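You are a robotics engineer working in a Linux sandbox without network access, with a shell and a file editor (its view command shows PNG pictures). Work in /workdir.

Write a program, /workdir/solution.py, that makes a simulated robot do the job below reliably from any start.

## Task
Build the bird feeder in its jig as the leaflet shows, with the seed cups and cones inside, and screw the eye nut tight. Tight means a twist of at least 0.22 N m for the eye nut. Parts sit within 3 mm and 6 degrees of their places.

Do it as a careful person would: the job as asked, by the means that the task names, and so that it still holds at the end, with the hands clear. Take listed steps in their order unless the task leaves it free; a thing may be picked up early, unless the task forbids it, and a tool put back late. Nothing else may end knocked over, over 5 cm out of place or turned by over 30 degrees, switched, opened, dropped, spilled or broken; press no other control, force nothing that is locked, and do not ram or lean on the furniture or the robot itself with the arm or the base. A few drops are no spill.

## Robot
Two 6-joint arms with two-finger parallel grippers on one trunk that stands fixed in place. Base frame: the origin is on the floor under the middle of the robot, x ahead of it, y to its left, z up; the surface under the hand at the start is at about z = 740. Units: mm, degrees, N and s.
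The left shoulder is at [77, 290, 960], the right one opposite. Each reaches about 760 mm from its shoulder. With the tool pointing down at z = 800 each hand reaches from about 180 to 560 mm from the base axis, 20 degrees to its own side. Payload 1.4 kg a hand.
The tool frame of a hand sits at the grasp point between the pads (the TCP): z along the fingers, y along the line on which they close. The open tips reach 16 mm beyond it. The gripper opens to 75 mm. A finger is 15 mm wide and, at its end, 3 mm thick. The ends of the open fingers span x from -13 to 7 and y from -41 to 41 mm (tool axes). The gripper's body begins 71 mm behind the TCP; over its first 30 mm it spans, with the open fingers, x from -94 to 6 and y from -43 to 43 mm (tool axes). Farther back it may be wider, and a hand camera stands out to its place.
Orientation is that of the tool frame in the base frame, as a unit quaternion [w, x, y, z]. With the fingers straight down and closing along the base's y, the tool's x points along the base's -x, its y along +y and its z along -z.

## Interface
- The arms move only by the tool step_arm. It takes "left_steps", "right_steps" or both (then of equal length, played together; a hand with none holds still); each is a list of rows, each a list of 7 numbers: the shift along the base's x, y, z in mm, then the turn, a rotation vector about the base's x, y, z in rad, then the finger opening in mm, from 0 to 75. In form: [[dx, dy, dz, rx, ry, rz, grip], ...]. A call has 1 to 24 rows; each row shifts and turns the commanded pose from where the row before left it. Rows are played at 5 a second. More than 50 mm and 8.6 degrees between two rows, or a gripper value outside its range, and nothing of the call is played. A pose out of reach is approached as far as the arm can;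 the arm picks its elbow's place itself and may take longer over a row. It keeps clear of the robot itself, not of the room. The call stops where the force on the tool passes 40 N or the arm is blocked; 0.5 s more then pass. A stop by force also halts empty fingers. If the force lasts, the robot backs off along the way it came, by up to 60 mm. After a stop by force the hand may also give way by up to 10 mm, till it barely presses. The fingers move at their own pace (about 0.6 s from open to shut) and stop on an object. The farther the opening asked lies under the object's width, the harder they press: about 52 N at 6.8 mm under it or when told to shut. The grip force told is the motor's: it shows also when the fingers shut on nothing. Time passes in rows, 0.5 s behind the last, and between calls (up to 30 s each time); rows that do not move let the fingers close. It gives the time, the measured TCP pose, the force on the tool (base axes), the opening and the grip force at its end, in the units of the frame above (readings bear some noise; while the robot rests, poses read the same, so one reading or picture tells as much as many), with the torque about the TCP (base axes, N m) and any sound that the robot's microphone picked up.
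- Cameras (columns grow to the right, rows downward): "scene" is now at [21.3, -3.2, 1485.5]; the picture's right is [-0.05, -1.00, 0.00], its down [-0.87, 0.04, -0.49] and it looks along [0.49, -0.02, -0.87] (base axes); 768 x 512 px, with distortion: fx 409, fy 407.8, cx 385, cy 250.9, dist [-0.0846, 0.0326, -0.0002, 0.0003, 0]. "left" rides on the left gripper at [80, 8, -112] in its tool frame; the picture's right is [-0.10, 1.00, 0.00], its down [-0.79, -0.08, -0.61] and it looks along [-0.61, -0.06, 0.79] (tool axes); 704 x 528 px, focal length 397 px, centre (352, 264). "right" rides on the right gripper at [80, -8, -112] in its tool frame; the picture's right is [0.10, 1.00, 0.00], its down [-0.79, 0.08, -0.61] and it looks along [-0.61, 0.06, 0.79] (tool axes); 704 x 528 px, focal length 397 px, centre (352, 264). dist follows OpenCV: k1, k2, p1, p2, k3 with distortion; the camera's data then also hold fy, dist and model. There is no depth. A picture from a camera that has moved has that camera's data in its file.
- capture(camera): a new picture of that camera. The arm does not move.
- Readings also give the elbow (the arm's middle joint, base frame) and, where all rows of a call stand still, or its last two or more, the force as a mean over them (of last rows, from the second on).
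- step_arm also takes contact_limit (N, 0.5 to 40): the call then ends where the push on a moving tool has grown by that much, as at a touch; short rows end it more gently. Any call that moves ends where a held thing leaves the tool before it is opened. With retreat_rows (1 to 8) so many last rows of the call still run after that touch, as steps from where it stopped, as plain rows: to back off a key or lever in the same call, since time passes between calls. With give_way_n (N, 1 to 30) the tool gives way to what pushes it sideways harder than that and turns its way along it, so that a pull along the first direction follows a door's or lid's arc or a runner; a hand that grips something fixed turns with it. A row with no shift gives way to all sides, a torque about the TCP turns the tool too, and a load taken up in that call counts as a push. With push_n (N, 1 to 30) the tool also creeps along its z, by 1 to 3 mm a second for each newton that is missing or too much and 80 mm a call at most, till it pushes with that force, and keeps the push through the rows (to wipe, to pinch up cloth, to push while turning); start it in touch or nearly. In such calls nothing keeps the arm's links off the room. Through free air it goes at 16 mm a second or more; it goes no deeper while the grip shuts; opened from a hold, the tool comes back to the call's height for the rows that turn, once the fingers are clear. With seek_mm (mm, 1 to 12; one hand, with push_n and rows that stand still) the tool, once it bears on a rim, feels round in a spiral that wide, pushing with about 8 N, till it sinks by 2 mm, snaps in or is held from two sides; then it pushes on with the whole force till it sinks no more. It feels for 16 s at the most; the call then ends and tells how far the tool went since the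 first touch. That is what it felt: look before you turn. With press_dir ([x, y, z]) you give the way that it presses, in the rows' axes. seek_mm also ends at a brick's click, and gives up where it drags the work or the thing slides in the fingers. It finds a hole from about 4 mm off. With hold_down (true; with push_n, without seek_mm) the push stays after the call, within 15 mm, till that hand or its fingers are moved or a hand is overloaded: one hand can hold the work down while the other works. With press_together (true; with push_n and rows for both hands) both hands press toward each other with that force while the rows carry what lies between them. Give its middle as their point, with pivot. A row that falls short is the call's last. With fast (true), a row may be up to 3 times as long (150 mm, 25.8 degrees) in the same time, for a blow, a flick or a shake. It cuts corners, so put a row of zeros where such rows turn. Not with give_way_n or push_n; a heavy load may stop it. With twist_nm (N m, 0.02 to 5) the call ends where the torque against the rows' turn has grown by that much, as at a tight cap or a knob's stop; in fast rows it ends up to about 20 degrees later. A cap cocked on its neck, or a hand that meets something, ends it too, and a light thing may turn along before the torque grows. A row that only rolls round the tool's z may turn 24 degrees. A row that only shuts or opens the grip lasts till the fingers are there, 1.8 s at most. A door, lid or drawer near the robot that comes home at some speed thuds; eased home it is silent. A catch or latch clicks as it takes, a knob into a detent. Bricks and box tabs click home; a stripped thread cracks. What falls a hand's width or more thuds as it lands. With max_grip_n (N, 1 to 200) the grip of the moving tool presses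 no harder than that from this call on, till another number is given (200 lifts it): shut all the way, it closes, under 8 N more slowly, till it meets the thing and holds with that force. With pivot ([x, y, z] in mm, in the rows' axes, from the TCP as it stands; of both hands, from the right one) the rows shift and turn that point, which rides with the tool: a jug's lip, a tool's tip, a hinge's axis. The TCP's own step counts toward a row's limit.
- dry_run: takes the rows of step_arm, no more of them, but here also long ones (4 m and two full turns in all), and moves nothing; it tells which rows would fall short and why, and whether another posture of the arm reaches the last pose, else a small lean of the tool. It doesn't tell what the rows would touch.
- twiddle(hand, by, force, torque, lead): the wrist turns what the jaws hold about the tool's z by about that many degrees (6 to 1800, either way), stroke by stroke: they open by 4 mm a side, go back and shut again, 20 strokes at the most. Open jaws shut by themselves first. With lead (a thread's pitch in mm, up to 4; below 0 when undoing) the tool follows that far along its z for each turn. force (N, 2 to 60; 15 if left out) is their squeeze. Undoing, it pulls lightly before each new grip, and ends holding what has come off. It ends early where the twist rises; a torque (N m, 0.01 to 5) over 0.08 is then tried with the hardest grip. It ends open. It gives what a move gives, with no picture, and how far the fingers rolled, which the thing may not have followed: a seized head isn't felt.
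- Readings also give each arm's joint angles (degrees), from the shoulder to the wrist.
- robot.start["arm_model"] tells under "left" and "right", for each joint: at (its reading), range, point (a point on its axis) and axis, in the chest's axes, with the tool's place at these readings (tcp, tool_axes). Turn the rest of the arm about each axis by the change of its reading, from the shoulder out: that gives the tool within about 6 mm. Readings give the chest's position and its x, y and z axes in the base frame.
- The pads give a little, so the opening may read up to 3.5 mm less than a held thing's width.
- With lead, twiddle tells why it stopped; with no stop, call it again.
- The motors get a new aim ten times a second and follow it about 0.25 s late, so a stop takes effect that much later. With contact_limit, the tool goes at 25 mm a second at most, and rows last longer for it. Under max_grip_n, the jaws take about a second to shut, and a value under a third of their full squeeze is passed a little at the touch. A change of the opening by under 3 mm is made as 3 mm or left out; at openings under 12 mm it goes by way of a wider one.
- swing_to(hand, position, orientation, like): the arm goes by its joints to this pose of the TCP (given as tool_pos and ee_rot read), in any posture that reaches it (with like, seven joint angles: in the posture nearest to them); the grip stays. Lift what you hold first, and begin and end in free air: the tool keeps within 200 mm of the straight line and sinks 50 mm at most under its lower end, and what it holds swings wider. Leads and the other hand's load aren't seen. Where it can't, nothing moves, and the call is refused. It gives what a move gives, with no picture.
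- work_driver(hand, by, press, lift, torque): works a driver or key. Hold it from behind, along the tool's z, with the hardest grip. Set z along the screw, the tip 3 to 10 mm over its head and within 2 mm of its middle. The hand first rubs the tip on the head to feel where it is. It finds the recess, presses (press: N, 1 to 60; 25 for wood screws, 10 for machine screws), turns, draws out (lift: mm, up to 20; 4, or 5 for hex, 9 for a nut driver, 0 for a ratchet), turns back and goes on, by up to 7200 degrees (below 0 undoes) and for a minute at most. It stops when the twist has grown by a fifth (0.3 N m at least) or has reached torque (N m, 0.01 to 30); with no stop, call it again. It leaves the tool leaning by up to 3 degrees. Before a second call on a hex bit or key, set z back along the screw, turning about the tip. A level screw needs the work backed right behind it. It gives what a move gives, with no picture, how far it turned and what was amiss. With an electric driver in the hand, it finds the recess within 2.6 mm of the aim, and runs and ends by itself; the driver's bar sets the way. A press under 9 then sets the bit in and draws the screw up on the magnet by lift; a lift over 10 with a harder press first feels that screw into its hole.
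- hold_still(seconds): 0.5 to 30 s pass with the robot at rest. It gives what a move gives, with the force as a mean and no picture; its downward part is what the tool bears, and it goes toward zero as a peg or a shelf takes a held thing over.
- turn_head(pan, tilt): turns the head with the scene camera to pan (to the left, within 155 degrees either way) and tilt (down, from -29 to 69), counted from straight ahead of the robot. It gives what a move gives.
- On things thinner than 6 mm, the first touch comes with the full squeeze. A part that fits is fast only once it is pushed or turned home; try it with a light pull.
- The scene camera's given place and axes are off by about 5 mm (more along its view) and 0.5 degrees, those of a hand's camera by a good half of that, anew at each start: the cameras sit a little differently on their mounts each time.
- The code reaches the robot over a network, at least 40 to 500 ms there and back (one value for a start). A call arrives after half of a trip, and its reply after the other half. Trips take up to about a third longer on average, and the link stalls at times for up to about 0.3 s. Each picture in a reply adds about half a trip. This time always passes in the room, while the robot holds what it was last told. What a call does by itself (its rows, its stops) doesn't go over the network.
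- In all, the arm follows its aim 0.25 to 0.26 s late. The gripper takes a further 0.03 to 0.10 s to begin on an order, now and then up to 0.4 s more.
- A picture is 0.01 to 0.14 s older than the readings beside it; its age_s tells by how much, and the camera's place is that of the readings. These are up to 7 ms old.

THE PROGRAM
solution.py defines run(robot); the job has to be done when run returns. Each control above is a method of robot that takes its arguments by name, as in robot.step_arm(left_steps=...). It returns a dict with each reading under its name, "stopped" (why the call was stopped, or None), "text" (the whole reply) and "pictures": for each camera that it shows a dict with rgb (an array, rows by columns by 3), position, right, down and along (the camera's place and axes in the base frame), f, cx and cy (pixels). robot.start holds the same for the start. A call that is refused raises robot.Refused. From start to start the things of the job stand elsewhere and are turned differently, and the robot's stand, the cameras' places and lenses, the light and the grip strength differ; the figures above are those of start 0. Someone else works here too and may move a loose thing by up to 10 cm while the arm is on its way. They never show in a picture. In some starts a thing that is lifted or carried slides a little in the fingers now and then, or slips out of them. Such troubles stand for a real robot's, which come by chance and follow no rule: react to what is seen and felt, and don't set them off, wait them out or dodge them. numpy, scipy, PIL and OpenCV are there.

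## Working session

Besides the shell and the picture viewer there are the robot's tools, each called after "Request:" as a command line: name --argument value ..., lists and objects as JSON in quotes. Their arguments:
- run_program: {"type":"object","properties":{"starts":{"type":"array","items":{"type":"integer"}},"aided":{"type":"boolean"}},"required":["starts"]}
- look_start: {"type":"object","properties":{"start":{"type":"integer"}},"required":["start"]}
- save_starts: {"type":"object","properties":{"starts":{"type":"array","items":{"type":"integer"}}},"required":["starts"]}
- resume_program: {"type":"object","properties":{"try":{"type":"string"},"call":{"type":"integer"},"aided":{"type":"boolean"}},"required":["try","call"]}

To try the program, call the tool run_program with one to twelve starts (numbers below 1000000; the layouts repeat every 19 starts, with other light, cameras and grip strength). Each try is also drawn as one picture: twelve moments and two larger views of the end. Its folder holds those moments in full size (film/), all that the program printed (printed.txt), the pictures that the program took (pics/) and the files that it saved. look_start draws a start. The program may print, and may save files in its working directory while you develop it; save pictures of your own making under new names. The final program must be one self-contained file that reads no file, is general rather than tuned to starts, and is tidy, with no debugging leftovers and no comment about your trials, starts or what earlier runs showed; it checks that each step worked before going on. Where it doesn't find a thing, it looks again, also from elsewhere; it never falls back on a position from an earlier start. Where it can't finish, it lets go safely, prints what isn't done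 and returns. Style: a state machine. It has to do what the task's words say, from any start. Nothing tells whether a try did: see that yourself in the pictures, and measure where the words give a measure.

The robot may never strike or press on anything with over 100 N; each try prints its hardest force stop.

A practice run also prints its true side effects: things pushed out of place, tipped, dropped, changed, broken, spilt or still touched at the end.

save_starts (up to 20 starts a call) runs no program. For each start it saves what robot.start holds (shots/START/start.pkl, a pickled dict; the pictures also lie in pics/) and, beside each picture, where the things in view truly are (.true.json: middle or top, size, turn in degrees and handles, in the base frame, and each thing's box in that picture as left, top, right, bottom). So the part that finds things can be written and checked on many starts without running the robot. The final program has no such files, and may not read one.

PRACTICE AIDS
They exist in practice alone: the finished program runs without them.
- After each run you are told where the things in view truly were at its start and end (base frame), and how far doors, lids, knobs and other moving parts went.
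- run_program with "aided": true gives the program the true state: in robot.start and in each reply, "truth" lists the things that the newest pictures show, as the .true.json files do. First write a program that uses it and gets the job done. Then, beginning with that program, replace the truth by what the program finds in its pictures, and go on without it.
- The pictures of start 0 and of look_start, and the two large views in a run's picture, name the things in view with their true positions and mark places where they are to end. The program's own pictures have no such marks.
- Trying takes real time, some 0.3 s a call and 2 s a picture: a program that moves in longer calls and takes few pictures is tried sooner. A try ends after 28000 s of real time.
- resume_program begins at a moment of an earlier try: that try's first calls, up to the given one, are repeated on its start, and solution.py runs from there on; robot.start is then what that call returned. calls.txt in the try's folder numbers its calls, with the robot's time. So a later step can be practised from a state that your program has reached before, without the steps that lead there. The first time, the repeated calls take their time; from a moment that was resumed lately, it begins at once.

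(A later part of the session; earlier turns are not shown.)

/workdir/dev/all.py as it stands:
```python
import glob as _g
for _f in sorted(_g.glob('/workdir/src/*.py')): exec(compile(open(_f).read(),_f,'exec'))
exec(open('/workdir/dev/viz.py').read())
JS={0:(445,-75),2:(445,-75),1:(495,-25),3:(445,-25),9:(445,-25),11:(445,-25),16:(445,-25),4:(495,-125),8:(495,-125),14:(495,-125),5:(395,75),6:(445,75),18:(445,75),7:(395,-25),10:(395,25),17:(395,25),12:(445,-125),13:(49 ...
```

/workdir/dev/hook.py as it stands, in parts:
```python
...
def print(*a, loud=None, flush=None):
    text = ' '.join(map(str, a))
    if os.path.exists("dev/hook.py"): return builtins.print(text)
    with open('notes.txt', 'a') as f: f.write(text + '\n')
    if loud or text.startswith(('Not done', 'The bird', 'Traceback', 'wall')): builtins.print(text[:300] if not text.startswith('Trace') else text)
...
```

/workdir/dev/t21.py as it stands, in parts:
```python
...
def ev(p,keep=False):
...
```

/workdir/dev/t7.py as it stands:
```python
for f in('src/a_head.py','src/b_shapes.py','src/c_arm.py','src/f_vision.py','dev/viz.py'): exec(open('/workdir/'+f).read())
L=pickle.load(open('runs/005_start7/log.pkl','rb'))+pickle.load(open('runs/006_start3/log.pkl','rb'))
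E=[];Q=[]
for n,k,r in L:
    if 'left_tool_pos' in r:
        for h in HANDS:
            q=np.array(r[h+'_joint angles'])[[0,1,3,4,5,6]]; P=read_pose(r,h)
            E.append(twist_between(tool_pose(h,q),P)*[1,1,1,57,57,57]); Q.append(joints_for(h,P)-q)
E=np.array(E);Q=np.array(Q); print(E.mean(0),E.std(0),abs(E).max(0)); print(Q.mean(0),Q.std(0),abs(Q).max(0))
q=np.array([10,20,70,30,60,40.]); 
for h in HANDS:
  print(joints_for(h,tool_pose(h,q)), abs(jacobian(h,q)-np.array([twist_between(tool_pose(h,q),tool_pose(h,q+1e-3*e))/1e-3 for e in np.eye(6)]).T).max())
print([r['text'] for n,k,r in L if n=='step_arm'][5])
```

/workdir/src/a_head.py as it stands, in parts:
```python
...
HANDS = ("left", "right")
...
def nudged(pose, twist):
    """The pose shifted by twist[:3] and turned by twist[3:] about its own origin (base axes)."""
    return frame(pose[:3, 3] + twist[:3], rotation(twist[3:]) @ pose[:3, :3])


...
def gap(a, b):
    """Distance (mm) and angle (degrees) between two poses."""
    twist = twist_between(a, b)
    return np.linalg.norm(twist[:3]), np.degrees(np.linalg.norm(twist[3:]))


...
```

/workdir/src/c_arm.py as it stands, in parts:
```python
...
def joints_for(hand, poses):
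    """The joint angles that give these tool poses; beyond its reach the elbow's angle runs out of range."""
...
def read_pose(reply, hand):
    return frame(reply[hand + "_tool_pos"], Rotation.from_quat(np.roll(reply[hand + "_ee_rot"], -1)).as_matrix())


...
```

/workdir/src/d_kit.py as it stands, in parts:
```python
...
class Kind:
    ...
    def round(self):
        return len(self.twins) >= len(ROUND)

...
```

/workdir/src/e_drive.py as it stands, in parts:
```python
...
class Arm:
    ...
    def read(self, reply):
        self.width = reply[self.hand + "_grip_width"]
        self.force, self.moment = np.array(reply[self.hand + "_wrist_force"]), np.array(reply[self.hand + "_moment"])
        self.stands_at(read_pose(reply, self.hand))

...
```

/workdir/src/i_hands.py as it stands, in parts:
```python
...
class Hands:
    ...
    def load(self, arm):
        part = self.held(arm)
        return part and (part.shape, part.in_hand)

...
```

```bash
cd /workdir; n=$(grep -a -n "push 0 \[-45.5" runs/029_start168/notes.txt | cut -d: -f1); sed -n "$((n-14)),$((n+16))p" runs/029_start168/notes.txt | cut -c1-200; n=$(grep -a -n "down  \[ -3.8   6.3" runs/029_start168/notes.txt | cut -d: -f1); sed -n "$((n-10)),$((n+26))p" runs/029_start168/notes.txt | cut -c1-200; cat /tmp/t7.py
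```

```text
   seen  [ -0.2  -0.7 -12. ] tilt [-0.3 -1.3 -0.2] F [ 0.1 -1.1  1.6]
   push 0 [-0.6 -0.6  1.8] tilt [ 0.  -0.1 -0.2] F [-1.5  0.3 -0.4]
   home  [-0.8  0.3  3.2] tilt [ 0.  -0.6  0.1] F [-1.5 -0.8  0.8]
      look l#160 d0.7/0.2 r#161 d0.6/0.1 | [-0.9 -0.2 -1.  -0.  -0.7  0.2] s0.83
   END   [ 0.1 -0.2  1.6] tilt [-0.2 -1.   0. ] F [ 1.  -0.2 -0.2]
Put in: perch.
   == take seed cup [-11 457 -37] for 4 call 162 cost 4.4 left g [ 0.5  0.  36. ] z [ 0.1 -0.2 -1. ] [-0.  -0.2 -1. ] stop 0 sl 8  4s
      look l#164 d1.5/0.3 | [-0.1 -0.   0.2  0.1 -0.1 -0.6] s0.72
      look l#167 d1.6/0.3 | [ 0.1  0.   0.1  0.4 -0.1 -0. ] s0.85
      look l#169 d1.4/0.2 | [ 0.2  0.1 -0.   0.3 -0.   0.1] s0.87
   shut [ 0.8  0.1 -0.3 -0.1  0.2  0.3] 29.2 30 [ 0.3 -0.7  0.1]
      look l#173 d0.9/0.1 | [ 0.5  1.2  0.4  0.2 -0.   0.1] s0.91
   -- fit seed cup [-11 457  -6] for 4 call 173 cost 4.0 left g [-0.3 -0.2 35.2] z [ 0.1 -0.1 -1. ] [-0.1 -0.2 -1. ] stop 0 sl 23  0s
      look l#175 d9.2/2.3 r#176 d0.6/0.1 | [ -4.8   5.4 -12.   -0.1   2.3  -0.2] s0.80
   push 0 [-45.5 -39.7  -8.9] tilt [ 9.4 -8.4  0.5] F [-1.4  4.4 17. ]
   push 3 [-45.5 -39.2  -9.2] tilt [ 9.4 -8.6  0.8] F [-2.6  3.6 12.6]
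   push 7 [-46.7 -37.2  -9. ] tilt [ 9.1 -8.9  1.1] F [ 0.5  0.2 15. ]
   push 11 [-46.3 -37.5  -8. ] tilt [ 9.  -8.9  1.1] F [ 0.8 -0.3 19.6]
   home  [-51.  -29.9   3.7] tilt [ 6.7 -9.8  0.3] F [ 0.4  2.1 10.3]
   [186] stopped: stopped in row 3 (left hand): the force on the tool passed its limit at 40 N (the readings are from after the stop); the commanded pose is now the measured one
Trouble: stopped in row 3 (left hand): the force on the tool passed its limit at 40 N (the readings are from after the stop); the commanded pose is now the measured one.
      look l#194 d0.5/0.2
      look l#196 d1.4/0.2
      look r#198 d1.1/0.3
      look r#200 d0.4/0.2
   survey [('pacer', 5.2, -19, -394, -25, 0), ('board', 4.2, 40, 382, -22, 1), (' beam', 3.7, 41, -358, -8, 1), ('cone', 2.9, -114, -133, -32, 2), ('cone', 2.8, -179, -52, -30, 1), ('d cup', 2.3, -94,
   == take seed cup [-94 466 -39] for 4 call 200 cost 6.4 left g [ 1.9  0.  35.8] z [-0.2  0.3 -0.9] [-0.1 -0.3 -0.9] stop 0 sl 10  14s
      look l#202 d1.6/0.3 | [-0.7 -0.6  0.1  0.5 -0.2  0.1] s0.72
      look l#205 d0.9/0.2 | [0. 0. 0. 0. 0. 0.] s0.24
Trouble: the seed cup is not seen where it should lie.
      look l#213 d0.8/0.2
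      look r#480 d3.3/0.4 l#481 d0.8/0.2 | [ 1.6  1.8  1.8 -0.4 -0.7 -0.1] s0.71
   hover [ -2.1   1.1 -19.6  -2.2   1.1 -20.5] tilt [-0.3 -0.4  0. ] F [-3.4 -0.7  4.9]
   down  [ -1.8   2.3 -16.1  -1.7   2.3 -18.4] tilt [-0.8 -0.5 -0. ] F [-0.5  0.4 18.4]
      look r#485 d1.9/0.4 l#486 d0.3/0.0 | [ 1.1  0.9  1.9 -0.9 -0.2 -0.2] s0.73
   hover [ -2.5   3.2 -19.   -2.1   3.2 -20. ] tilt [-0.3 -0.9 -0.1] F [ 1.5  0.6 13.9]
   rub   [ -2.9   4.6 -17.2  -2.4   4.5 -20.8] tilt [-1.3 -0.6 -0.2] F [ 0.4  0.2 17.2]
   down  [ -3.    4.7 -16.3  -2.6   4.7 -20.6] tilt [-1.6 -0.5 -0.1] F [-2.9 -1.1 16.7]
      look r#492 d1.1/0.4 l#493 d0.4/0.1 | [ 1.  -0.3  1.3 -1.5 -0.1 -0.3] s0.74
   hover [ -3.    5.2 -18.3  -2.2   5.2 -20.2] tilt [-0.7 -0.8 -0.3] F [ 1.6  0.8 14.9]
   rub   [ -3.4   6.  -16.3  -3.    6.  -20.6] tilt [-1.6 -0.9 -0.1] F [-3.4 -3.3 14.9]
   down  [ -3.8   6.3 -15.7  -3.3   6.3 -20.3] tilt [-1.7 -0.9 -0.2] F [-3.4 -2.8 17.9]
      look r#499 d1.3/0.4 l#500 d0.5/0.1 | [ 0.4 -0.4  1.5 -1.8  0.  -0.3] s0.73
   hover [ -4.8   5.6 -18.6  -3.9   5.6 -20.7] tilt [-0.8 -0.9 -0.3] F [-2.5 -1.2  9.4]
   down  [ -4.9   5.1 -15.9  -4.4   5.  -20.2] tilt [-1.5 -0.8 -0.1] F [-3.  -2.6 17.6]
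      look r#504 d1.6/0.4 l#505 d0.4/0.1 | [ 0.3  0.3  1.4 -1.7 -0.3 -0.3] s0.73
   hover [ -4.4   6.6 -18.3  -3.8   6.5 -21. ] tilt [-1.  -1.1 -0.2] F [ 1.1  0.1 13.4]
   rub   [ -4.9   6.3 -16.6  -4.6   6.2 -22.3] tilt [-2.1 -1.3 -0.1] F [ 0.1 -0.8 15.7]
   down  [ -5.    7.7 -15.5  -3.8   7.6 -22. ] tilt [-2.4 -0.9 -0.4] F [-4.1 -3.3 18.1]
      look r#511 d1.1/0.3 l#512 d0.4/0.2 | [ 0.4 -0.5  0.8 -2.3 -0.1 -0.3] s0.75
Trouble: the hand has no room to put in the side rail.
   -- fit side rail [ 65  -4 128] for 10 call 514 cost 11.2 right g [-21.8   0.    4.6] z [ 0.   0.3 -0.9] [ 0.   0.5 -0.9] stop 4 sl 37  0s
      look r#516 d1.9/0.3 l#517 d0.5/0.1 | [ 1.1 -1.4  1.  -0.8  0.3 -0.3] s0.77
   -- set_down side rail [ 58  -4 127] for 10 call 517 cost 14.7 right g [-21.9   0.    4.4] z [-0.   0.5 -0.9] [-0.   0.5 -0.9] stop 3 sl 24 RELAY 14s
      look r#520 d2.2/0.2 | [ 0.7  2.3  0.2  0.2 -0.2 -0.1] s0.85
      look r#522 d1.1/0.3 | [-0.1  0.8 -0.  -0.2  0.1 -0.1] s0.86
      look r#528 d1.8/0.2 | [-4.5 -1.3 -0.1  0.3 -0.  -0.2] s0.88
   == take side rail [-179  -31  -17] for 10 call 529 cost 5.1 left g [-4.1  0.   8.5] z [-0.  -0.5 -0.9] [-0.  -0.5 -0.9] stop 0 sl 34  2s
      look l#531 d0.6/0.2 | [ 0.  -3.1 -0.1  0.2 -0.3  0.4] s0.91
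      look l#535 d1.2/0.3 | [-0.4 -1.  -0.2 -0.   1.4 -0.1] s0.90
      look l#537 d1.2/0.1 | [ 0.3 -0.3 -0.1 -0.2 -0.1 -0. ] s0.85
   shut [ 0.7 -0.1 -0.8  0.1 -0.1 -0.1] 5.1 6 [ 1.  -2.3  1.4]
      look l#542 d1.4/0.1 | [-1.3 -0.9 -0.8 -0.1  0.3 -0.4] s0.85
   -- fit side rail [-182  -36   14] for 10 call 542 cost 2.5 left g [ 6.6 -0.1  9.2] z [-0.  -0.5 -0.9] [-0.  -0.5 -0.9] stop 0 sl 35  0s
      look l#545 d5.2/0.3 r#546 d2.0/0.4 | [-3.7  5.4 -0.9  0.3  0.1 -0.3] s0.75
      look l#548 d1.7/0.5 r#549 d0.4/0.1 | [ 0.5 -2.3  1.2 -0.1 -0.4 -0. ] s0.73
   hover [  0.4   0.5 -16.4   0.9   0.5 -16.8] tilt [-0.1 -0.2 -0.2] F [-3.6  2.   0. ]
   down  [ 0.7  1.2 -4.3 -0.   1.2 -5. ] tilt [-0.3 -0.1  0.3] F [-2.4  0.6 -0.8]
import pickle,sys,numpy as np
L=pickle.load(open(sys.argv[1]+'/log.pkl','rb'))
for n,name,k,r in L['calls']:
    if int(sys.argv[2])<=n<=int(sys.argv[3]) and name!='capture':
        h='left' if 'left_steps' in k else 'right'; rows=np.array(k[h+'_steps'])
        print(n,h,len(rows),rows[:,:6].sum(0).round(2),r[h+'_tool_pos'],r[h+'_joint angles'],r[h+'_wrist_force'])
        if 'out of reach' in r['text'] and n<int(sys.argv[2])+8: print('    ',[l for l in r['text'].split('\n') if 'out of reach' in l][0][:600])
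```

```bash
cd /workdir; python3 /tmp/t7.py runs/029_start168 171 188; python3 - <<'EOF'
import pickle,numpy as np
L=pickle.load(open('/workdir/runs/029_start168/log.pkl','rb'))
for n,name,k,r in L['calls']:
    if 172<=n<=178 and name!='capture': print(n,'L',r['left_tool_pos'],r['left_joint angles'],r['left_elbow'],r['left_wrist_force'],r['left_moment'],'R',r['right_tool_pos'],r['right_joint angles'],r['right_wrist_force'])
for k in L['looks']:
    if any(172<=v[0]<=176 for v in k['views']): print([v[0] for v in k['views']],k['kit'][:3,3].round(),{h:(a[1][:3,3].round(),a[4][:6].round(1),a[4][18:21].round()) for h,a in k['arms'].items()})
EOF
cat dev/t43.py; python3 dev/t43.py runs/029_start168 400 1 2 175 176 2>&1 | tail -3
```

```text
171 left 1 [0. 0. 0. 0. 0. 0.] [431.5, 439.4, 775.5] [-29.9, 41.1, 0.0, 99.2, 37.5, 82.0, 72.0] [0.3, -0.7, 0.1]
172 left 7 [ 0.48  0.07 34.12  0.   -0.   -0.  ] [431.9, 438.7, 807.5] [-29.8, 37.3, 0.0, 97.2, 43.4, 82.0, 72.0] [0.4, 0.4, -1.2]
174 left 19 [ 4.3680e+01 -4.6374e+02  9.4290e+01 -5.0000e-02  0.0000e+00 -7.4000e-01] [521.4, -49.3, 914.6] [30.0, 66.9, 0.0, 20.6, 74.8, 80.3, 89.3] [-2.2, 0.3, -1.9]
177 left 20 [-2.040e+00 -1.584e+01 -8.306e+01  3.000e-02 -3.000e-02  1.000e-02] [514.7, -62.6, 820.7] [32.0, 65.6, 0.0, 44.0, 54.1, 82.2, 91.2] [-3.2, 3.6, 10.1]
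178 left 18 [ 2.700e-01  1.730e+00 -1.646e+01 -1.000e-02  1.000e-02 -1.000e-02] [515.0, -70.4, 816.7] [31.5, 66.1, 0.0, 45.4, 50.8, 77.7, 91.3] [-1.4, 4.4, 17.0]
179 left 13 [ 0.41  4.98  2.83  0.02  0.   -0.  ] [515.1, -69.9, 817.8] [31.4, 65.8, 0.0, 45.7, 50.5, 77.7, 90.8] [-2.6, 3.6, 12.6]
180 left 13 [-1.21  5.47 -3.44  0.02 -0.   -0.01] [516.3, -67.8, 817.3] [31.3, 66.0, 0.0, 45.4, 50.8, 78.2, 90.3] [0.5, 0.2, 15.0]
181 left 13 [ 0.89  5.45 -5.81  0.03 -0.    0.01] [515.2, -69.1, 816.1] [31.5, 66.0, 0.0, 45.6, 50.7, 78.3, 90.5] [0.8, -0.3, 19.6]
182 left 12 [ 2.900e-01 -1.482e+01  1.533e+01 -8.000e-02  1.000e-02  0.000e+00] [516.5, -70.7, 819.0] [31.6, 66.3, 0.0, 44.5, 51.3, 78.3, 91.2] [2.1, 0.3, 12.1]
183 left 12 [-7.600e-01  4.270e+00 -1.326e+01  3.000e-02 -0.000e+00 -1.000e-02] [519.6, -62.4, 804.0] [31.4, 66.7, 0.0, 46.2, 49.7, 80.8, 90.9] [0.4, 2.1, 10.3]
184 left 3 [ 46.08 -29.27   3.93  -0.14  -0.17   0.  ] [536.9, -70.5, 790.1] [31.3, 70.7, 0.0, 42.2, 46.4, 81.2, 90.0] [-7.7, 8.8, 10.3]
185 left 1 [0. 0. 0. 0. 0. 0.] [553.1, -80.9, 793.7] [31.3, 71.3, 0.0, 42.1, 40.9, 81.2, 90.1] [-1.2, -0.2, 0.6]
186 left 13 [ 2.074e+01  6.980e+00  6.536e+01 -2.000e-02 -5.000e-02 -2.000e-02] [566.3, -86.4, 786.4] [31.1, 74.9, 0.0, 37.7, 39.2, 81.0, 89.2] [4.4, -2.1, -0.8]
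187 left 15 [-2.605e+01  3.097e+01  8.304e+01  7.000e-02  1.200e-01 -0.000e+00] [543.0, -58.7, 875.2] [29.9, 68.4, 0.0, 27.5, 63.0, 80.7, 88.8] [-2.2, 1.8, 0.1]
188 left 1 [0. 0. 0. 0. 0. 0.] [542.7, -57.7, 873.9] [29.8, 70.4, 0.0, 23.7, 65.6, 80.7, 88.6] [-5.5, 3.6, -0.5]
172 L [431.9, 438.7, 807.5] [-29.8, 37.3, 0.0, 97.2, 43.4, 82.0, 72.0] [216.1, 388.9, 1170.1] [0.4, 0.4, -1.2] [0.01, -0.01, 0.01] R [337.8, -115.4, 839.8] [9.8, 25.8, 0.0, 123.2, 21.5, 28.4, -34.3] [-0.3, 0.9, -0.3]
174 L [521.4, -49.3, 914.6] [30.0, 66.9, 0.0, 20.6, 74.8, 80.3, 89.3] [288.0, 167.9, 1064.0] [-2.2, 0.3, -1.9] [-0.36, -0.56, 0.0] R [337.8, -115.4, 839.8] [9.8, 25.8, 0.0, 123.3, 21.5, 28.4, -34.3] [-0.2, 0.5, 0.9]
177 L [514.7, -62.6, 820.7] [32.0, 65.6, 0.0, 44.0, 54.1, 82.2, 91.2] [281.0, 162.0, 1068.9] [-3.2, 3.6, 10.1] [0.16, 0.02, -0.02] R [337.8, -115.4, 839.8] [9.8, 25.8, 0.0, 123.2, 21.5, 28.4, -34.3] [0.5, 0.5, -0.9]
178 L [515.0, -70.4, 816.7] [31.5, 66.1, 0.0, 45.4, 50.8, 77.7, 91.3] [282.9, 164.0, 1066.8] [-1.4, 4.4, 17.0] [0.17, 0.17, -0.05] R [337.8, -115.3, 839.8] [9.8, 25.8, 0.0, 123.2, 21.5, 28.4, -34.3] [0.2, 0.8, -0.3]
[173] [446. -29. 778.] {'left': (array([441., 429., 807.]), array([ 0.1,  0.2,  0.3,  3.4, -0.7,  0.8]), array([22.,  1.,  3.])), 'right': (array([ 339., -122.,  842.]), array([-1.3,  0.4, -0.4,  2.4, -1.4,  1.9]), array([ 9., -2.,  1.]))}
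[175, 176] [446. -29. 778.] {'left': (array([523., -37., 896.]), array([ 0.2,  0.3,  0.2,  3.4, -0.8,  0.7]), array([22.,  2.,  2.])), 'right': (array([ 339., -121.,  842.]), array([-1.3,  0.4, -0.4,  2.4, -1.4,  1.9]), array([ 9., -2.,  1.]))}
# zooms on given calls: dir half scale cols n...
exec(open('/workdir/dev/all.py').read())
KINDS = {k.name: k for k in (PERCH, CUP, CONE, GABLE, RAIL, BEAM, SLAT, BOARD, BEAD, NUT)}
L=run_log(sys.argv[1]); half,s,cols=map(int,sys.argv[2:5]); ns=list(map(int,sys.argv[5:])); ims=[]
for k in L['looks']:
    for n,cam,pose in k['views']:
        if n in ns:
            v=View(load(L['pic'][n])); v.pose=pose
            parts=[(Body(KINDS[name].shape,p),f) for name,p,f in k['parts']]
            bodies=[Body(BASE,k['kit']),Body(JIG_AND_RACKS,k['kit'])]+[p for p,_ in parts]+[Body(gripper(round(x[2]),False),x[1],traced=False) for x in k['arms'].values()]
            f=[p for p,f in parts if f]
            if half and f: c=v.project(apply(f[0].pose,f[0].shape.centre)).astype(int).clip(half,v.size-half); crop=(c[0]-half,c[1]-half,c[0]+half,c[1]+half)
            else: crop=None
            ims.append(overlay(v,bodies,s,crop,pitch=float(os.environ.get('PITCH',3)),label='%d %s'%(n,cam)))
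stack(ims,n=cols)
```

```bash
cd /workdir; cat > /tmp/t81.py <<'EOF'
exec(open('/workdir/dev/all.py').read())
np.set_printoptions(precision=1, suppress=True, linewidth=200)
def show(d,ns,hand):
    L=pickle.load(open(d+'/log.pkl','rb')); C={c[0]:c for c in L['calls']}
    for n in ns:
        prev=[c for c in L['calls'] if c[0]<n and c[1]!='capture'][-1]
        T=read_pose(prev[3],hand); _,_,k,r=C[n]
        if hand+'_steps' not in k: continue
        print(n,r['text'][:330].replace('\n',' | ')); print('   ',[l for l in r['text'].split('\n') if not any(l.startswith(x) for x in ('left_','right_','chest','time','head'))])
        for row in k[hand+'_steps']:
            T=nudged(T,np.array(row[:6])); print('    ',T[:3,3],joints_for(hand,T))
        print('  end',read_pose(r,hand)[:3,3],joints_for(hand,read_pose(r,hand)),r[hand+'_joint angles'],r['time_s']-prev[3]['time_s'])
show('runs/029_start168',[174],'left')
show('runs/029_start170',range(283,286),'right')
EOF
python3 /tmp/t81.py
```

```text
174 time_s: 451.3 | left_tool_pos: [521.4, -49.3, 914.6] | left_ee_rot: [0.005, -0.475, 0.862, -0.174] | left_wrist_force: [-2.2, 0.3, -1.9] | left_moment: [-0.36, -0.56, 0.0] | left_grip_width: 29.2 | left_grasp_force: 21.4 | left_joint angles: [30.0, 66.9, 0.0, 20.6, 74.8, 80.3, 89.3] | left_elbow: [288.0, 167.9, 1064.0] | right_tool_pos: [337.8, -
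    ["left joints allow a turn about the tool's z of: [0.0, -20.0]"]
     [432.9 439.2 819.7] [-29.8  36.4  95.7  46.   82.1  72. ]
     [432.6 438.9 842.6] [-29.8  34.1  93.8  50.2  82.1  72. ]
     [452.9 416.2 850.2] [-25.8  36.   89.   53.5  81.5  73.7]
     [474.4 390.2 855.4] [-21.4  38.3  83.9  56.   81.4  75. ]
     [493.  362.  860.4] [-17.   40.5  78.9  58.5  81.3  76.2]
     [508.5 332.  865.2] [-12.8  42.8  74.   61.   81.2  77.4]
     [521.  300.5 869.7] [-8.6 44.9 69.2 63.4 81.  78.6]
     [530.2 267.9 874. ] [-4.5 47.1 64.5 65.7 80.9 79.8]
     [536.3 234.6 878. ] [-0.5 49.2 59.9 68.  80.8 81. ]
     [539.2 200.8 881.8] [ 3.5 51.3 55.3 70.3 80.7 82.1]
     [538.9 166.8 885.3] [ 7.4 53.3 50.8 72.6 80.6 83.2]
     [535.6 133.  888.7] [11.3 55.4 46.3 74.8 80.5 84.3]
     [529.2  99.5 891.7] [15.1 57.4 41.8 77.1 80.4 85.4]
     [519.9  66.8 894.6] [18.9 59.4 37.4 79.3 80.3 86.5]
     [507.8  35.  897.2] [22.7 61.5 32.9 81.5 80.2 87.6]
     [493.    4.3 899.6] [26.4 63.5 28.5 83.7 80.1 88.6]
     [481.7 -15.4 901.1] [28.9 64.9 25.5 85.2 80.  89.3]
     [475.6 -25.  901.8] [30.2 65.6 23.9 86.  80.  89.7]
     [475.6 -25.  901.8] [30.2 65.6 23.9 86.  80.  89.7]
  end [521.4 -49.3 914.6] [30.  67.  20.4 75.  80.3 89.3] [30.0, 66.9, 0.0, 20.6, 74.8, 80.3, 89.3] 5.800000000000011
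283 time_s: 675.5 | left_tool_pos: [289.2, 470.6, 990.9] | left_ee_rot: [0.074, -0.017, 0.996, 0.045] | left_wrist_force: [-0.3, -0.3, -0.5] | left_moment: [0.03, 0.02, 0.04] | left_grip_width: 14.1 | left_grasp_force: 0.0 | left_joint angles: [-32.3, 1.9, 0.0, 99.5, 68.7, 89.9, -30.3] | left_elbow: [84.0, 314.8, 1224.0] | right_tool_pos: [535.7, -17
    ["right joints allow a turn about the tool's z of: [40.0, -10.0]"]
     [ 248.2 -257.4  790.7] [ 13.2  25.3 126.9  43.5  89.1  -5.2]
     [ 262.3 -256.   793.1] [ 13.9  25.1 125.1  43.4  90.   -7.9]
     [ 283.5 -253.3  798. ] [ 14.9  24.9 122.4  43.3  91.2 -12. ]
     [ 304.7 -249.8  804.2] [ 16.   24.6 119.6  43.2  92.4 -16.1]
     [ 326.  -245.3  812. ] [ 17.1  24.4 116.8  43.   93.7 -20.2]
     [ 347.2 -239.9  821.4] [ 18.1  24.1 114.   42.9  94.9 -24.4]
     [ 368.  -233.6  832.3] [ 19.2  23.8 111.2  42.8  96.2 -28.6]
     [ 388.4 -226.5  844.9] [ 20.3  23.6 108.3  42.7  97.5 -32.8]
     [ 408.3 -218.5  859.2] [ 21.5  23.3 105.4  42.6  98.7 -37.1]
     [ 427.3 -209.7  875.3] [ 22.6  23.  102.5  42.5 100.1 -41.5]
     [ 445.5 -200.1  893.1] [ 23.7  22.8  99.5  42.4 101.4 -45.9]
     [ 462.6 -189.9  912.6] [ 24.9  22.5  96.4  42.3 102.7 -50.4]
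     [ 478.5 -179.   934. ] [ 26.1  22.2  93.3  42.2 104.1 -54.9]
     [ 493.  -167.6  957.1] [ 27.3  21.9  90.2  42.1 105.5 -59.5]
     [ 505.8 -155.8  982. ] [ 28.6  21.6  87.   42.1 107.  -64.2]
     [ 516.8 -143.7 1008.6] [ 29.8  21.3  83.7  42.  108.4 -68.9]
     [ 525.9 -131.5 1037. ] [ 31.1  21.   80.3  41.9 109.9 -73.8]
     [ 532.8 -119.4 1067. ] [ 32.4  20.7  76.9  41.9 111.5 -78.8]
     [ 537.4 -107.5 1098.6] [ 33.8  20.4  73.3  41.8 113.1 -83.9]
     [ 539.5  -96.  1131.8] [ 35.2  20.   69.7  41.8 114.7 -89.1]
     [ 538.9  -85.4 1166.1] [ 36.6  19.7  66.   41.7 116.4 -94.4]
     [ 537.2  -71.2 1178.4] [ 38.2  21.2  62.1  43.8 117.6 -98.7]
     [ 537.4  -40.7 1154.3] [ 40.4  26.   57.8  47.3 116.2 -99.7]
     [ 535.1  -14.1 1130.5] [  42.6   30.8   53.6   50.8  115.8 -100.6]
  end [ 535.7  -17.  1136.1] [ 42.5  30.   54.5  49.4 116.5 -99.6] [42.5, 30.1, 0.0, 54.4, 49.5, 116.5, -99.7] 6.2999999999999545
284 time_s: 678.2 | left_tool_pos: [289.3, 470.6, 991.0] | left_ee_rot: [0.074, -0.017, 0.996, 0.044] | left_wrist_force: [-0.6, 0.2, -0.3] | left_moment: [0.04, -0.02, -0.01] | left_grip_width: 14.1 | left_grasp_force: 0.2 | left_joint angles: [-32.3, 1.9, 0.0, 99.5, 68.7, 89.9, -30.3] | left_elbow: [84.0, 314.8, 1224.0] | right_tool_pos: [444.0, 15
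    ["right joints allow a turn about the tool's z of: [0.0, -10.0]"]
     [ 530.9    8.5 1111.4] [  44.7   34.5   50.7   52.7  116.1 -100.6]
     [ 523.7   32.7 1086. ] [  46.9   39.    47.    56.   115.7 -101.5]
     [ 514.1   55.3 1059.9] [  49.    43.5   43.3   59.2  115.3 -102.4]
     [ 502.3   76.1 1033.2] [  51.2   47.8   39.9   62.3  114.9 -103.3]
     [ 488.4   95.  1006.1] [  53.3   52.1   36.6   65.3  114.5 -104.3]
     [472.5 111.8 978.7] [  55.5   56.2   33.6   68.2  114.1 -105.2]
     [454.9 126.2 951.1] [  57.7   60.2   31.    70.8  113.7 -106.1]
     [442.2 134.5 932.7] [  59.1   62.6   29.7   72.4  113.5 -106.7]
     [435.6 138.2 923.4] [  59.8   63.8   29.2   73.2  113.3 -107. ]
     [435.6 138.2 923.4] [  59.8   63.8   29.2   73.2  113.3 -107. ]
  end [444.  156.  926.1] [  60.1   68.6   20.3   73.1  113.7 -107.1] [60.1, 68.4, 0.0, 20.6, 72.9, 113.6, -107.1] 2.7000000000000455
```

```bash
cd /workdir; cat > /tmp/t82.py <<'EOF'
exec(open('/workdir/dev/all.py').read())
import glob
np.set_printoptions(precision=1, suppress=True, linewidth=200)
rows=[]
for d in sorted(glob.glob('runs/02[6789]_start*')):
    try: L=pickle.load(open(d+'/log.pkl','rb'))
    except Exception: continue
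    T={}; last=None
    for n,name,k,r in L['calls']:
        if name!='step_arm': continue
        for h in HANDS:
            if h not in T: T[h]=read_pose(r,h)
            elif h+'_steps' in k:
                qs=[]
                for row in k[h+'_steps']: T[h]=nudged(T[h],np.array(row[:6])); qs.append(joints_for(h,T[h]))
                qs=np.array(qs); R=read_pose(r,h); q=joints_for(h,R); mm,deg=gap(T[h],R)
                bad=bool(r['stopped']) or 'out of reach' in r['text']
                cont=len(qs)==24 and np.linalg.norm(k[h+'_steps'][-1][:3])>3
                rows.append((qs[:,2].min(),qs[-1,2],q[2],qs[:,3].max(),mm,bad,cont))
                if (mm>17 and not cont or q[2]<22.5) and not bad: print(d[5:],n,h[0],len(qs),'%.0f/%.0f'%(mm,deg),'aim',qs[-1],'got',q,'min el %.1f'%qs[:,2].min(),'speed %.1f'%(np.diff(qs[:,2]).min() if len(qs)>1 else 0),r[h+'_wrist_force'])
                if bad or mm>30 and not cont: T[h]=R
rows=np.array(rows); ok=rows[(rows[:,5]==0)&(rows[:,6]==0)]
for a,b in ((0,22),(22,24),(24,26),(26,28),(28,30),(30,33),(33,36),(36,40),(40,50)):
    s=ok[(ok[:,0]>=a)&(ok[:,0]<b)]
    if len(s): print(a,b,len(s),'mm median %.1f max %.1f'%(np.median(s[:,4]),s[:,4].max()),'n>17',(s[:,4]>17).sum(),'elbow err',np.percentile(s[:,2]-s[:,1],(0,10,50,90,100)))
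EOF
python3 /tmp/t82.py | tail -60; python3 - <<'EOF'
import pickle,glob
s=pickle.load(open(sorted(glob.glob('/workdir/shots/*/start.pkl'))[0],'rb'))
print([(j['range']) for j in s['arm_model']['left']['joints']] if 'joints' in s['arm_model']['left'] else s['arm_model']['left'])
EOF
```

```text
029_start169 108 l 1 29/7 aim [26.6 59.1 53.7 57.3 93.5 22.5] got [26.8 59.2 53.6 63.8 91.2 22.6] min el 53.7 speed 0.0 [-0.7, -0.5, -1.0]
029_start169 109 l 19 30/7 aim [40.4 33.  90.  49.4 65.8  1.3] got [43.  33.4 88.3 57.1 66.6  1.3] min el 53.8 speed 0.0 [-0.7, -0.2, 1.6]
029_start169 111 l 19 31/7 aim [50.5 38.5 89.5 53.5 93.9 67. ] got [50.8 36.2 93.2 54.7 87.3 66.6] min el 89.5 speed -0.4 [-0.5, 0.7, 0.5]
029_start170 267 r 16 51/12 aim [ 42.5  61.6  26.5  88.6 100.1 102.5] got [ 42.6  59.7  30.6  74.  100.2 102.3] min el 26.5 speed -3.9 [-0.4, 0.2, -2.6]
029_start170 271 r 19 53/12 aim [ 20.3   8.7 119.9  51.6  94.3  59.7] got [ 21.3   8.3 123.7  58.  101.6  60.7] min el 33.0 speed 0.0 [1.2, 0.5, -0.2]
029_start170 284 r 10 20/5 aim [  60.5   66.6   24.7   75.9  114.  -107. ] got [  60.1   68.6   20.3   73.1  113.7 -107.1] min el 24.7 speed -4.0 [-0.8, -2.2, 0.1]
029_start170 291 r 12 22/6 aim [  60.8   67.5   46.9   53.3  113.  -106. ] got [  60.6   70.2   43.3   49.9  117.4 -106.4] min el 46.4 speed -0.7 [-0.6, 0.7, 11.9]
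029_start170 294 r 11 19/2 aim [  64.    68.3   35.    60.5  122.8 -101.4] got [  63.7   72.    31.4   58.4  122.6 -102.1] min el 35.0 speed -1.2 [-1.4, -3.0, -0.4]
029_start170 297 r 17 18/1 aim [ 76.9  55.3  75.3  22.  149.3 -33.3] got [ 76.3  58.6  73.   19.  149.3 -35.3] min el 34.8 speed 0.0 [0.8, 0.1, 1.1]
029_start170 305 r 16 18/1 aim [ 74.4  37.4 115.7 -26.1 136.5 -64.7] got [ 74.   41.3 114.2 -29.9 135.8 -65.5] min el 84.8 speed -0.0 [-0.4, -1.6, 1.7]
029_start170 310 r 8 18/2 aim [ 58.7  22.2 112.8  -2.1 116.8  85.6] got [ 58.4  25.8 110.6  -1.7 116.9  86.3] min el 112.8 speed -1.6 [-1.8, -1.0, 0.0]
029_start170 315 r 1 18/1 aim [ 58.7  22.2 112.8  -2.1 116.8  85.6] got [ 58.6  25.9 110.3  -1.8 117.   86.5] min el 112.8 speed 0.0 [-1.2, -1.3, 0.8]
029_start170 318 r 3 19/2 aim [-32.    2.   98.5  69.9  90.  -29.7] got [-29.3   2.  102.3  65.5  91.9 -25.6] min el 98.5 speed -0.2 [1.4, -0.7, 0.5]
029_start170 319 r 5 20/2 aim [-32.    2.   98.5  69.9  90.  -29.7] got [-29.5   1.8 102.7  65.2  91.8 -25.9] min el 98.5 speed -1.1 [-0.9, 1.3, -0.8]
029_start170 325 r 12 21/2 aim [ 22.5  -6.4 109.3  69.2  89.1  22.9] got [ 24.   -3.8 110.8  65.3  90.8  24.7] min el 102.9 speed 0.0 [1.5, 0.6, 0.5]
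029_start170 327 r 7 19/2 aim [17.6  4.6 97.8 56.9 93.8 16.7] got [19.   6.8 98.7 54.7 94.7 19.3] min el 97.8 speed -3.1 [-1.8, -0.2, -1.2]
029_start170 343 r 15 18/2 aim [ 62.2  21.8  93.3  25.9 115.   34.5] got [ 62.2  25.   92.1  25.1 116.3  36.1] min el 92.3 speed -0.7 [-1.9, -2.0, -0.5]
029_start170 357 r 1 18/2 aim [ 62.2  21.8  93.3  25.9 115.   34.5] got [ 62.2  25.2  91.7  25.3 116.3  36.1] min el 93.3 speed 0.0 [-0.5, -1.2, 0.9]
029_start172 283 l 12 19/4 aim [ 30.5  39.2 107.7 -10.1  80.9 -12.1] got [ 30.2  38.3 108.1 -13.4  80.2 -13.2] min el 107.1 speed -0.8 [-0.8, 0.9, 4.2]
029_start172 571 r 13 19/5 aim [ 13.9  59.7  58.8  40.8  23.9 -50. ] got [ 13.8  60.8  55.4  39.6  21.1 -50.4] min el 57.8 speed -0.7 [2.7, -0.3, 6.1]
029_start172 1194 l 15 3/1 aim [ 42.5  63.4  12.4  82.3 120.3  53.6] got [ 42.3  61.2  17.9  79.4 120.1  52.2] min el 12.3 speed -15.1 [1.7, -1.2, -0.8]
029_start172 1195 l 1 7/1 aim [ 42.5  63.4  12.4  82.3 120.3  53.6] got [ 42.4  59.8  20.   79.7 120.5  52.4] min el 12.4 speed 0.0 [-1.8, 0.5, 0.3]
029_start172 1293 l 15 4/1 aim [ 41.6  57.9  25.7  76.2 117.6  46.5] got [ 41.4  60.7  20.9  78.6 117.7  46.8] min el 25.7 speed -7.8 [0.1, 0.8, -1.2]
029_start176 87 l 12 18/4 aim [22.4 53.9 71.5 54.1 89.8 22.1] got [22.5 54.  70.5 51.1 90.8 21.3] min el 71.0 speed -0.7 [-0.4, 0.6, -0.1]
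029_start176 843 r 12 18/3 aim [ 56.9  19.2 135.7 -52.5 115.4   7.6] got [ 57.7  18.6 135.1 -54.5 115.9   7.6] min el 134.9 speed -0.7 [3.3, 1.3, 3.0]
029_start178 37 r 21 20/5 aim [25.9 65.9 24.4 84.  89.1 24.6] got [25.9 66.9 22.4 80.4 89.6 25.4] min el 24.4 speed -2.9 [-1.3, -1.3, -0.6]
029_start178 144 l 13 17/4 aim [ 37.6  43.7 100.3   2.1 108.8  31.6] got [ 37.2  43.2 101.   -2.  110.6  30.4] min el 99.9 speed -0.8 [3.6, -1.5, 3.2]
029_start178 145 l 13 18/4 aim [ 37.6  43.6 100.6   2.1 108.8  31.7] got [ 37.3  43.1 101.2  -2.1 110.7  30.3] min el 99.9 speed -0.8 [3.1, -0.8, 2.4]
029_start178 146 l 13 29/7 aim [ 38.   43.7 100.6   5.  107.5  31.7] got [ 37.6  43.  101.1  -1.1 110.6  30.4] min el 100.1 speed -0.8 [7.1, -1.1, 1.2]
029_start178 147 l 13 31/7 aim [ 38.4  43.3 101.4   4.6 107.5  32. ] got [ 37.9  42.7 101.6  -1.3 111.   30.4] min el 100.4 speed -0.8 [7.2, 0.4, -0.6]
029_start178 151 l 12 25/6 aim [ 37.8  42.2 102.6  -7.2 113.9  30.6] got [ 37.9  41.8 103.4  -2.5 110.7  30.9] min el 102.2 speed -0.7 [1.5, -1.4, 1.4]
029_start178 153 l 2 26/6 aim [ 37.7  42.2 102.3  -6.5 113.3  30.3] got [ 37.8  41.9 103.1  -1.7 110.2  30.9] min el 102.3 speed 0.0 [-0.6, 0.1, 1.7]
029_start178 154 l 1 28/6 aim [ 37.7  42.2 102.3  -6.5 113.3  30.3] got [ 37.7  41.9 103.4  -1.7 110.   30.8] min el 102.3 speed 0.0 [0.1, -0.2, 0.0]
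029_start178 155 l 16 27/6 aim [ 37.6  30.5  95.   12.  113.3  30.4] got [ 37.8  30.2  95.9  16.9 110.2  30.9] min el 95.0 speed -0.8 [1.2, -0.6, -0.7]
029_start178 157 l 1 28/6 aim [ 37.6  30.5  95.   12.  113.3  30.4] got [ 37.8  30.   96.1  16.9 110.2  30.9] min el 95.0 speed 0.0 [0.3, -0.9, 0.2]
029_start178 158 l 16 26/6 aim [ 21.6   6.7 136.1  32.9  88.1  22.8] got [ 21.5  10.  137.7  33.4  85.9  20.9] min el 94.9 speed -0.1 [0.8, 0.5, -0.3]
029_start178 159 l 1 27/6 aim [ 21.6   6.7 136.1  32.9  88.1  22.8] got [ 21.6  10.  137.6  33.7  85.9  21. ] min el 136.1 speed 0.0 [0.3, 1.2, -0.9]
029_start178 161 l 7 28/6 aim [ 21.5  11.2 138.8  25.2  87.7  22.6] got [ 21.3  14.7 140.   26.1  85.5  20.6] min el 135.8 speed 0.0 [-1.6, 0.1, 1.0]
029_start178 163 l 14 27/6 aim [ 21.6  12.2 138.9  23.8  88.1  23. ] got [ 21.   15.7 140.   24.7  85.6  20.5] min el 138.3 speed -0.9 [-0.9, 0.1, 0.6]
029_start178 164 l 12 28/6 aim [ 21.8  12.6 138.8  23.8  88.2  23.3] got [ 21.8  16.5 139.7  24.6  85.9  20.9] min el 138.3 speed -0.8 [0.9, 0.3, -1.6]
029_start178 165 l 1 27/6 aim [ 21.8  12.6 138.8  23.8  88.2  23.3] got [ 21.5  16.6 139.6  24.6  85.7  20.9] min el 138.8 speed 0.0 [-0.9, 0.0, 0.2]
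029_start178 166 l 7 27/6 aim [ 21.8   7.1 135.4  32.7  88.2  23.3] got [ 21.5  10.6 136.9  33.3  85.8  20.8] min el 135.4 speed -0.5 [-0.4, -0.7, -1.2]
029_start178 168 l 17 26/6 aim [58.4 40.2 83.1 54.8 91.2 60.1] got [58.6 40.8 86.1 53.8 85.6 58.2] min el 82.4 speed -5.5 [-0.4, 1.5, 1.6]
029_start178 172 l 12 28/7 aim [54.2 47.7 79.2 50.  90.9 55.5] got [54.5 48.7 81.4 50.4 85.7 54.4] min el 79.2 speed -0.5 [-0.9, 2.0, -0.6]
029_start178 175 l 12 27/6 aim [54.  47.6 79.  50.5 90.8 55.5] got [54.3 48.8 81.3 50.2 85.7 54. ] min el 78.5 speed -0.8 [1.2, 0.2, -0.2]
029_start178 176 l 18 27/6 aim [53.2 48.8 77.2 50.5 91.8 54.6] got [53.4 49.8 79.6 50.2 86.7 53.3] min el 76.7 speed -1.2 [-0.4, -0.3, 1.1]
029_start178 179 l 18 27/6 aim [51.4 51.2 72.6 53.3 90.7 53. ] got [51.6 52.2 75.1 53.1 85.5 51.4] min el 72.1 speed -1.5 [-1.5, 2.0, 0.9]
029_start178 180 l 12 37/9 aim [51.3 51.1 72.9 50.5 93.3 52.9] got [51.6 52.3 74.9 53.1 86.4 51.4] min el 72.2 speed -0.8 [-1.7, -1.0, 2.9]
029_start183 538 r 13 24/6 aim [  8.8  51.3  63.1  71.   44.5 -76.8] got [  8.5  50.6  62.2  69.2  39.3 -77.6] min el 62.5 speed -0.8 [6.0, -2.1, 14.8]
029_start184 285 r 18 6/0 aim [ 50.   60.2  26.6  65.6 120.3  46.7] got [ 49.9  64.3  17.1  70.5 120.   46.4] min el 26.6 speed -6.6 [-0.8, -0.7, 0.3]
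029_start184 882 r 12 22/4 aim [ 39.6  26.1 126.2 -47.8  98.6   6.4] got [ 39.4  25.6 125.5 -50.5  99.    6.4] min el 125.5 speed -0.7 [-0.3, 0.0, 3.3]
0 22 36 mm median 4.5 max 27.0 n>17 2 elbow err [-7.9 -4.6  2.   9.4 22.6]
22 24 24 mm median 4.5 max 12.1 n>17 0 elbow err [-7.3 -4.7  1.6  7.  14.6]
24 26 33 mm median 4.8 max 53.1 n>17 3 elbow err [-7.6 -6.8 -1.6  3.9  8.3]
26 28 56 mm median 5.5 max 50.6 n>17 2 elbow err [-13.1  -7.7  -0.2   7.7  12.2]
28 30 27 mm median 3.3 max 8.8 n>17 0 elbow err [-3.3 -1.   2.2  4.8 13.4]
30 33 106 mm median 4.2 max 52.7 n>17 1 elbow err [-4.5 -1.5  1.8  6.5 14.4]
33 36 126 mm median 4.7 max 19.2 n>17 2 elbow err [-10.6  -2.3   1.1   8.9  11.9]
36 40 310 mm median 4.1 max 16.2 n>17 0 elbow err [-6.8 -1.7  0.6  6.6 10.4]
40 50 1458 mm median 3.4 max 41.2 n>17 10 elbow err [-8.4 -1.5  0.2  2.   9.2]
{'at': [30.23, 14.24, 0.0, 88.47, 76.8, 89.73, 29.69], 'range': [[-148.0, 173.0], [-88.0, 118.0], [0.0, 0.0], [2.0, 175.0], [-88.0, 88.0], [2.0, 178.0], [-118.0, 118.0]], 'point': [[60.0, 300.0, -40.9], [77.3, 289.9, 0.0], [77.3, 289.9, 0.0], [133.4, 257.2, 255.9], [351.3, 130.2, 260.5], [386.0, 110.1, 186.8], [352.0, 129.6, 151.2]], 'axis': [[0.0, 0.0, -1.0], [0.5035, 0.864, 0.0], [0.0, 0.0, 0.0], [0.5035, 0.864, 0.0], [0.5035, 0.864, 0.0], [0.864, -0.5035, 0.0085], [-0.005, 0.0083, 1.0]], 'slides': [False, False, False, False, False, False, False], 'tcp': [308.7, 129.0, 20.0], 'tool_axes': [[-0.9999, 0.0093, -0.005], [0.0094, 0.9999, -0.0083], [0.005, -0.0083, -1.0]]}
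```

```bash
cd /workdir; cat > /tmp/t83.py <<'EOF'
exec(open('/workdir/dev/all.py').read())
import glob
np.set_printoptions(precision=0, suppress=True, linewidth=200)
tab=[]
for d in sorted(glob.glob('runs/02[3456789]_start*')):
    try: L=pickle.load(open(d+'/log.pkl','rb'))
    except Exception: continue
    for h in HANDS:
        T=None; ev=[]
        for n,name,k,r in L['calls']:
            if name!='step_arm': continue
            if T is None: T=read_pose(r,h); continue
            if h+'_steps' not in k: continue
            qs=[]
            for row in k[h+'_steps']: T=nudged(T,np.array(row[:6])); qs.append(joints_for(h,T))
            qs=np.array(qs); R=read_pose(r,h); q=joints_for(h,R); mm,deg=gap(T,R)
            bad=bool(r['stopped']) or 'out of reach' in r['text']
            cont=len(qs)==24 and np.linalg.norm(k[h+'_steps'][-1][:3])>3
            if bad: T=R
            if not cont: ev.append((n,mm if not bad else 0,qs[-1],q,qs[:,3].max(),qs[:,2].min(),np.array(r[h+'_wrist_force']),np.array(r[h+'_moment']),bad))
        for i,e in enumerate(ev):
            if i and ev[i-1][1]<10 and not e[8]: tab.append((e[2][3],e[2][2],e[1]))
            if e[1]>19 and i and ev[i-1][1]<14 and np.linalg.norm(e[6])<4.5: print(d[5:],e[0],h[0],'%.0f'%e[1],'aim',e[2],'got',e[3],'max j4 %.1f minel %.0f'%e[4:6],'M',e[7]*100,'next',[round(x[1]) for x in ev[i+1:i+6]])
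tab=np.array(tab)
for a,b in ((60,70),(70,75),(75,78),(78,81),(81,83),(83,85),(85,86),(86,87),(87,95)):
    for c,e in ((0,30),(30,45),(45,180)):
        s=tab[(tab[:,0]>=a)&(tab[:,0]<b)&(tab[:,1]>=c)&(tab[:,1]<e)]
        if len(s): print('j4',a,b,'elbow',c,e,len(s),'median %.1f max %.1f'%(np.median(s[:,2]),s[:,2].max()),'n>15',(s[:,2]>15).sum())
EOF
python3 /tmp/t83.py
```

```text
026_start134 216 r 19 aim [ 40.  29. 133. -64. 115.   1.] got [ 40.  29. 132. -66. 115.   1.] max j4 -63.0 minel 132 M [ 3. -4. -2.] next [2, 2, 3, 2, 2]
027_start137 577 l 19 aim [ 27.  67.  48.  22.  30. -21.] got [ 26.  67.  46.  18.  27. -21.] max j4 22.6 minel 46 M [-43.   3.   9.] next [3, 12, 4, 5, 7]
027_start139 146 l 19 aim [42. 41. 96. 37. 93. 43.] got [42. 40. 97. 40. 90. 42.] max j4 41.0 minel 95 M [6. 6. 2.] next [3, 4, 4, 4, 4]
027_start140 116 r 20 aim [ 41.  52.  82.  16. 110.  33.] got [ 40.  52.  81.  13. 112.  32.] max j4 16.6 minel 79 M [ 0. -8.  3.] next [3, 2, 2, 3, 3]
027_start142 107 l 25 aim [32. 65. 51. 51. 99. 33.] got [ 32.  65.  51.  47. 101.  33.] max j4 52.3 minel 50 M [ -2. -25.  -2.] next [9, 8, 6, 5, 2]
027_start142 405 r 19 aim [ 29.  60.  26.  82.  71. -59.] got [ 29.  63.  20.  81.  72. -59.] max j4 81.6 minel 26 M [  9. -21.  -1.] next [2, 3, 3, 2, 6]
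028_start159 38 r 22 aim [26. 68. 21. 86. 90. 25.] got [26. 67. 23. 80. 90. 25.] max j4 86.3 minel 21 M [ 17. -23.  -3.] next [3, 1, 1, 2, 14]
028_start163 542 l 21 aim [ 24.  51.  62.  50.  40. -52.] got [ 24.  52.  60.  47.  38. -51.] max j4 50.3 minel 62 M [-28.   2.  11.] next [7, 16, 5, 5, 6]
029_start168 174 l 53 aim [30. 65. 24. 86. 80. 90.] got [30. 67. 20. 75. 80. 89.] max j4 85.9 minel 24 M [-36. -56.   0.] next [47, 53, 55, 59, 64]
029_start170 267 r 51 aim [ 42.  62.  26.  89. 100. 102.] got [ 43.  60.  31.  74. 100. 102.] max j4 88.6 minel 26 M [ 44. -47.   3.] next [50, 4, 4, 3, 4]
029_start170 284 r 19 aim [  60.   69.   20.   79.  113. -108.] got [  60.   69.   20.   73.  114. -107.] max j4 78.6 minel 20 M [ 25. -13.  -3.] next [15, 13, 20, 7, 8]
029_start178 37 r 20 aim [26. 66. 24. 84. 89. 25.] got [26. 67. 22. 80. 90. 25.] max j4 84.0 minel 24 M [  8. -26.  -1.] next [4, 4, 2, 1, 1]
029_start184 882 r 22 aim [ 40.  26. 126. -48.  99.   6.] got [ 39.  26. 126. -51.  99.   6.] max j4 -46.9 minel 125 M [ 0.  0. -4.] next [4, 5, 3, 3, 6]
j4 60 70 elbow 0 30 43 median 4.5 max 11.3 n>15 0
j4 60 70 elbow 30 45 204 median 3.6 max 17.4 n>15 2
j4 60 70 elbow 45 180 5556 median 3.2 max 18.2 n>15 8
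j4 70 75 elbow 0 30 16 median 4.3 max 10.7 n>15 0
j4 70 75 elbow 30 45 268 median 3.6 max 16.2 n>15 2
j4 70 75 elbow 45 180 1022 median 3.6 max 15.5 n>15 1
j4 75 78 elbow 0 30 5 median 3.4 max 6.4 n>15 0
j4 75 78 elbow 30 45 118 median 5.0 max 9.6 n>15 0
j4 75 78 elbow 45 180 244 median 3.3 max 11.7 n>15 0
j4 78 81 elbow 0 30 16 median 5.2 max 19.0 n>15 1
j4 78 81 elbow 30 45 58 median 2.8 max 7.8 n>15 0
j4 78 81 elbow 45 180 121 median 3.5 max 11.7 n>15 0
j4 81 83 elbow 0 30 7 median 2.8 max 19.4 n>15 1
j4 81 83 elbow 30 45 23 median 4.1 max 11.0 n>15 0
j4 81 83 elbow 45 180 49 median 3.3 max 13.7 n>15 0
j4 83 85 elbow 0 30 6 median 6.4 max 20.5 n>15 1
j4 83 85 elbow 30 45 20 median 3.3 max 7.4 n>15 0
j4 83 85 elbow 45 180 28 median 3.6 max 12.4 n>15 0
j4 85 86 elbow 0 30 2 median 29.6 max 53.1 n>15 1
j4 85 86 elbow 30 45 7 median 2.8 max 4.4 n>15 0
j4 85 86 elbow 45 180 9 median 3.9 max 12.0 n>15 0
j4 86 87 elbow 0 30 3 median 4.1 max 22.2 n>15 1
j4 86 87 elbow 30 45 7 median 3.8 max 13.1 n>15 0
j4 86 87 elbow 45 180 15 median 2.9 max 9.5 n>15 0
j4 87 95 elbow 0 30 8 median 4.8 max 50.6 n>15 1
j4 87 95 elbow 45 180 4 median 4.4 max 5.3 n>15 0
```

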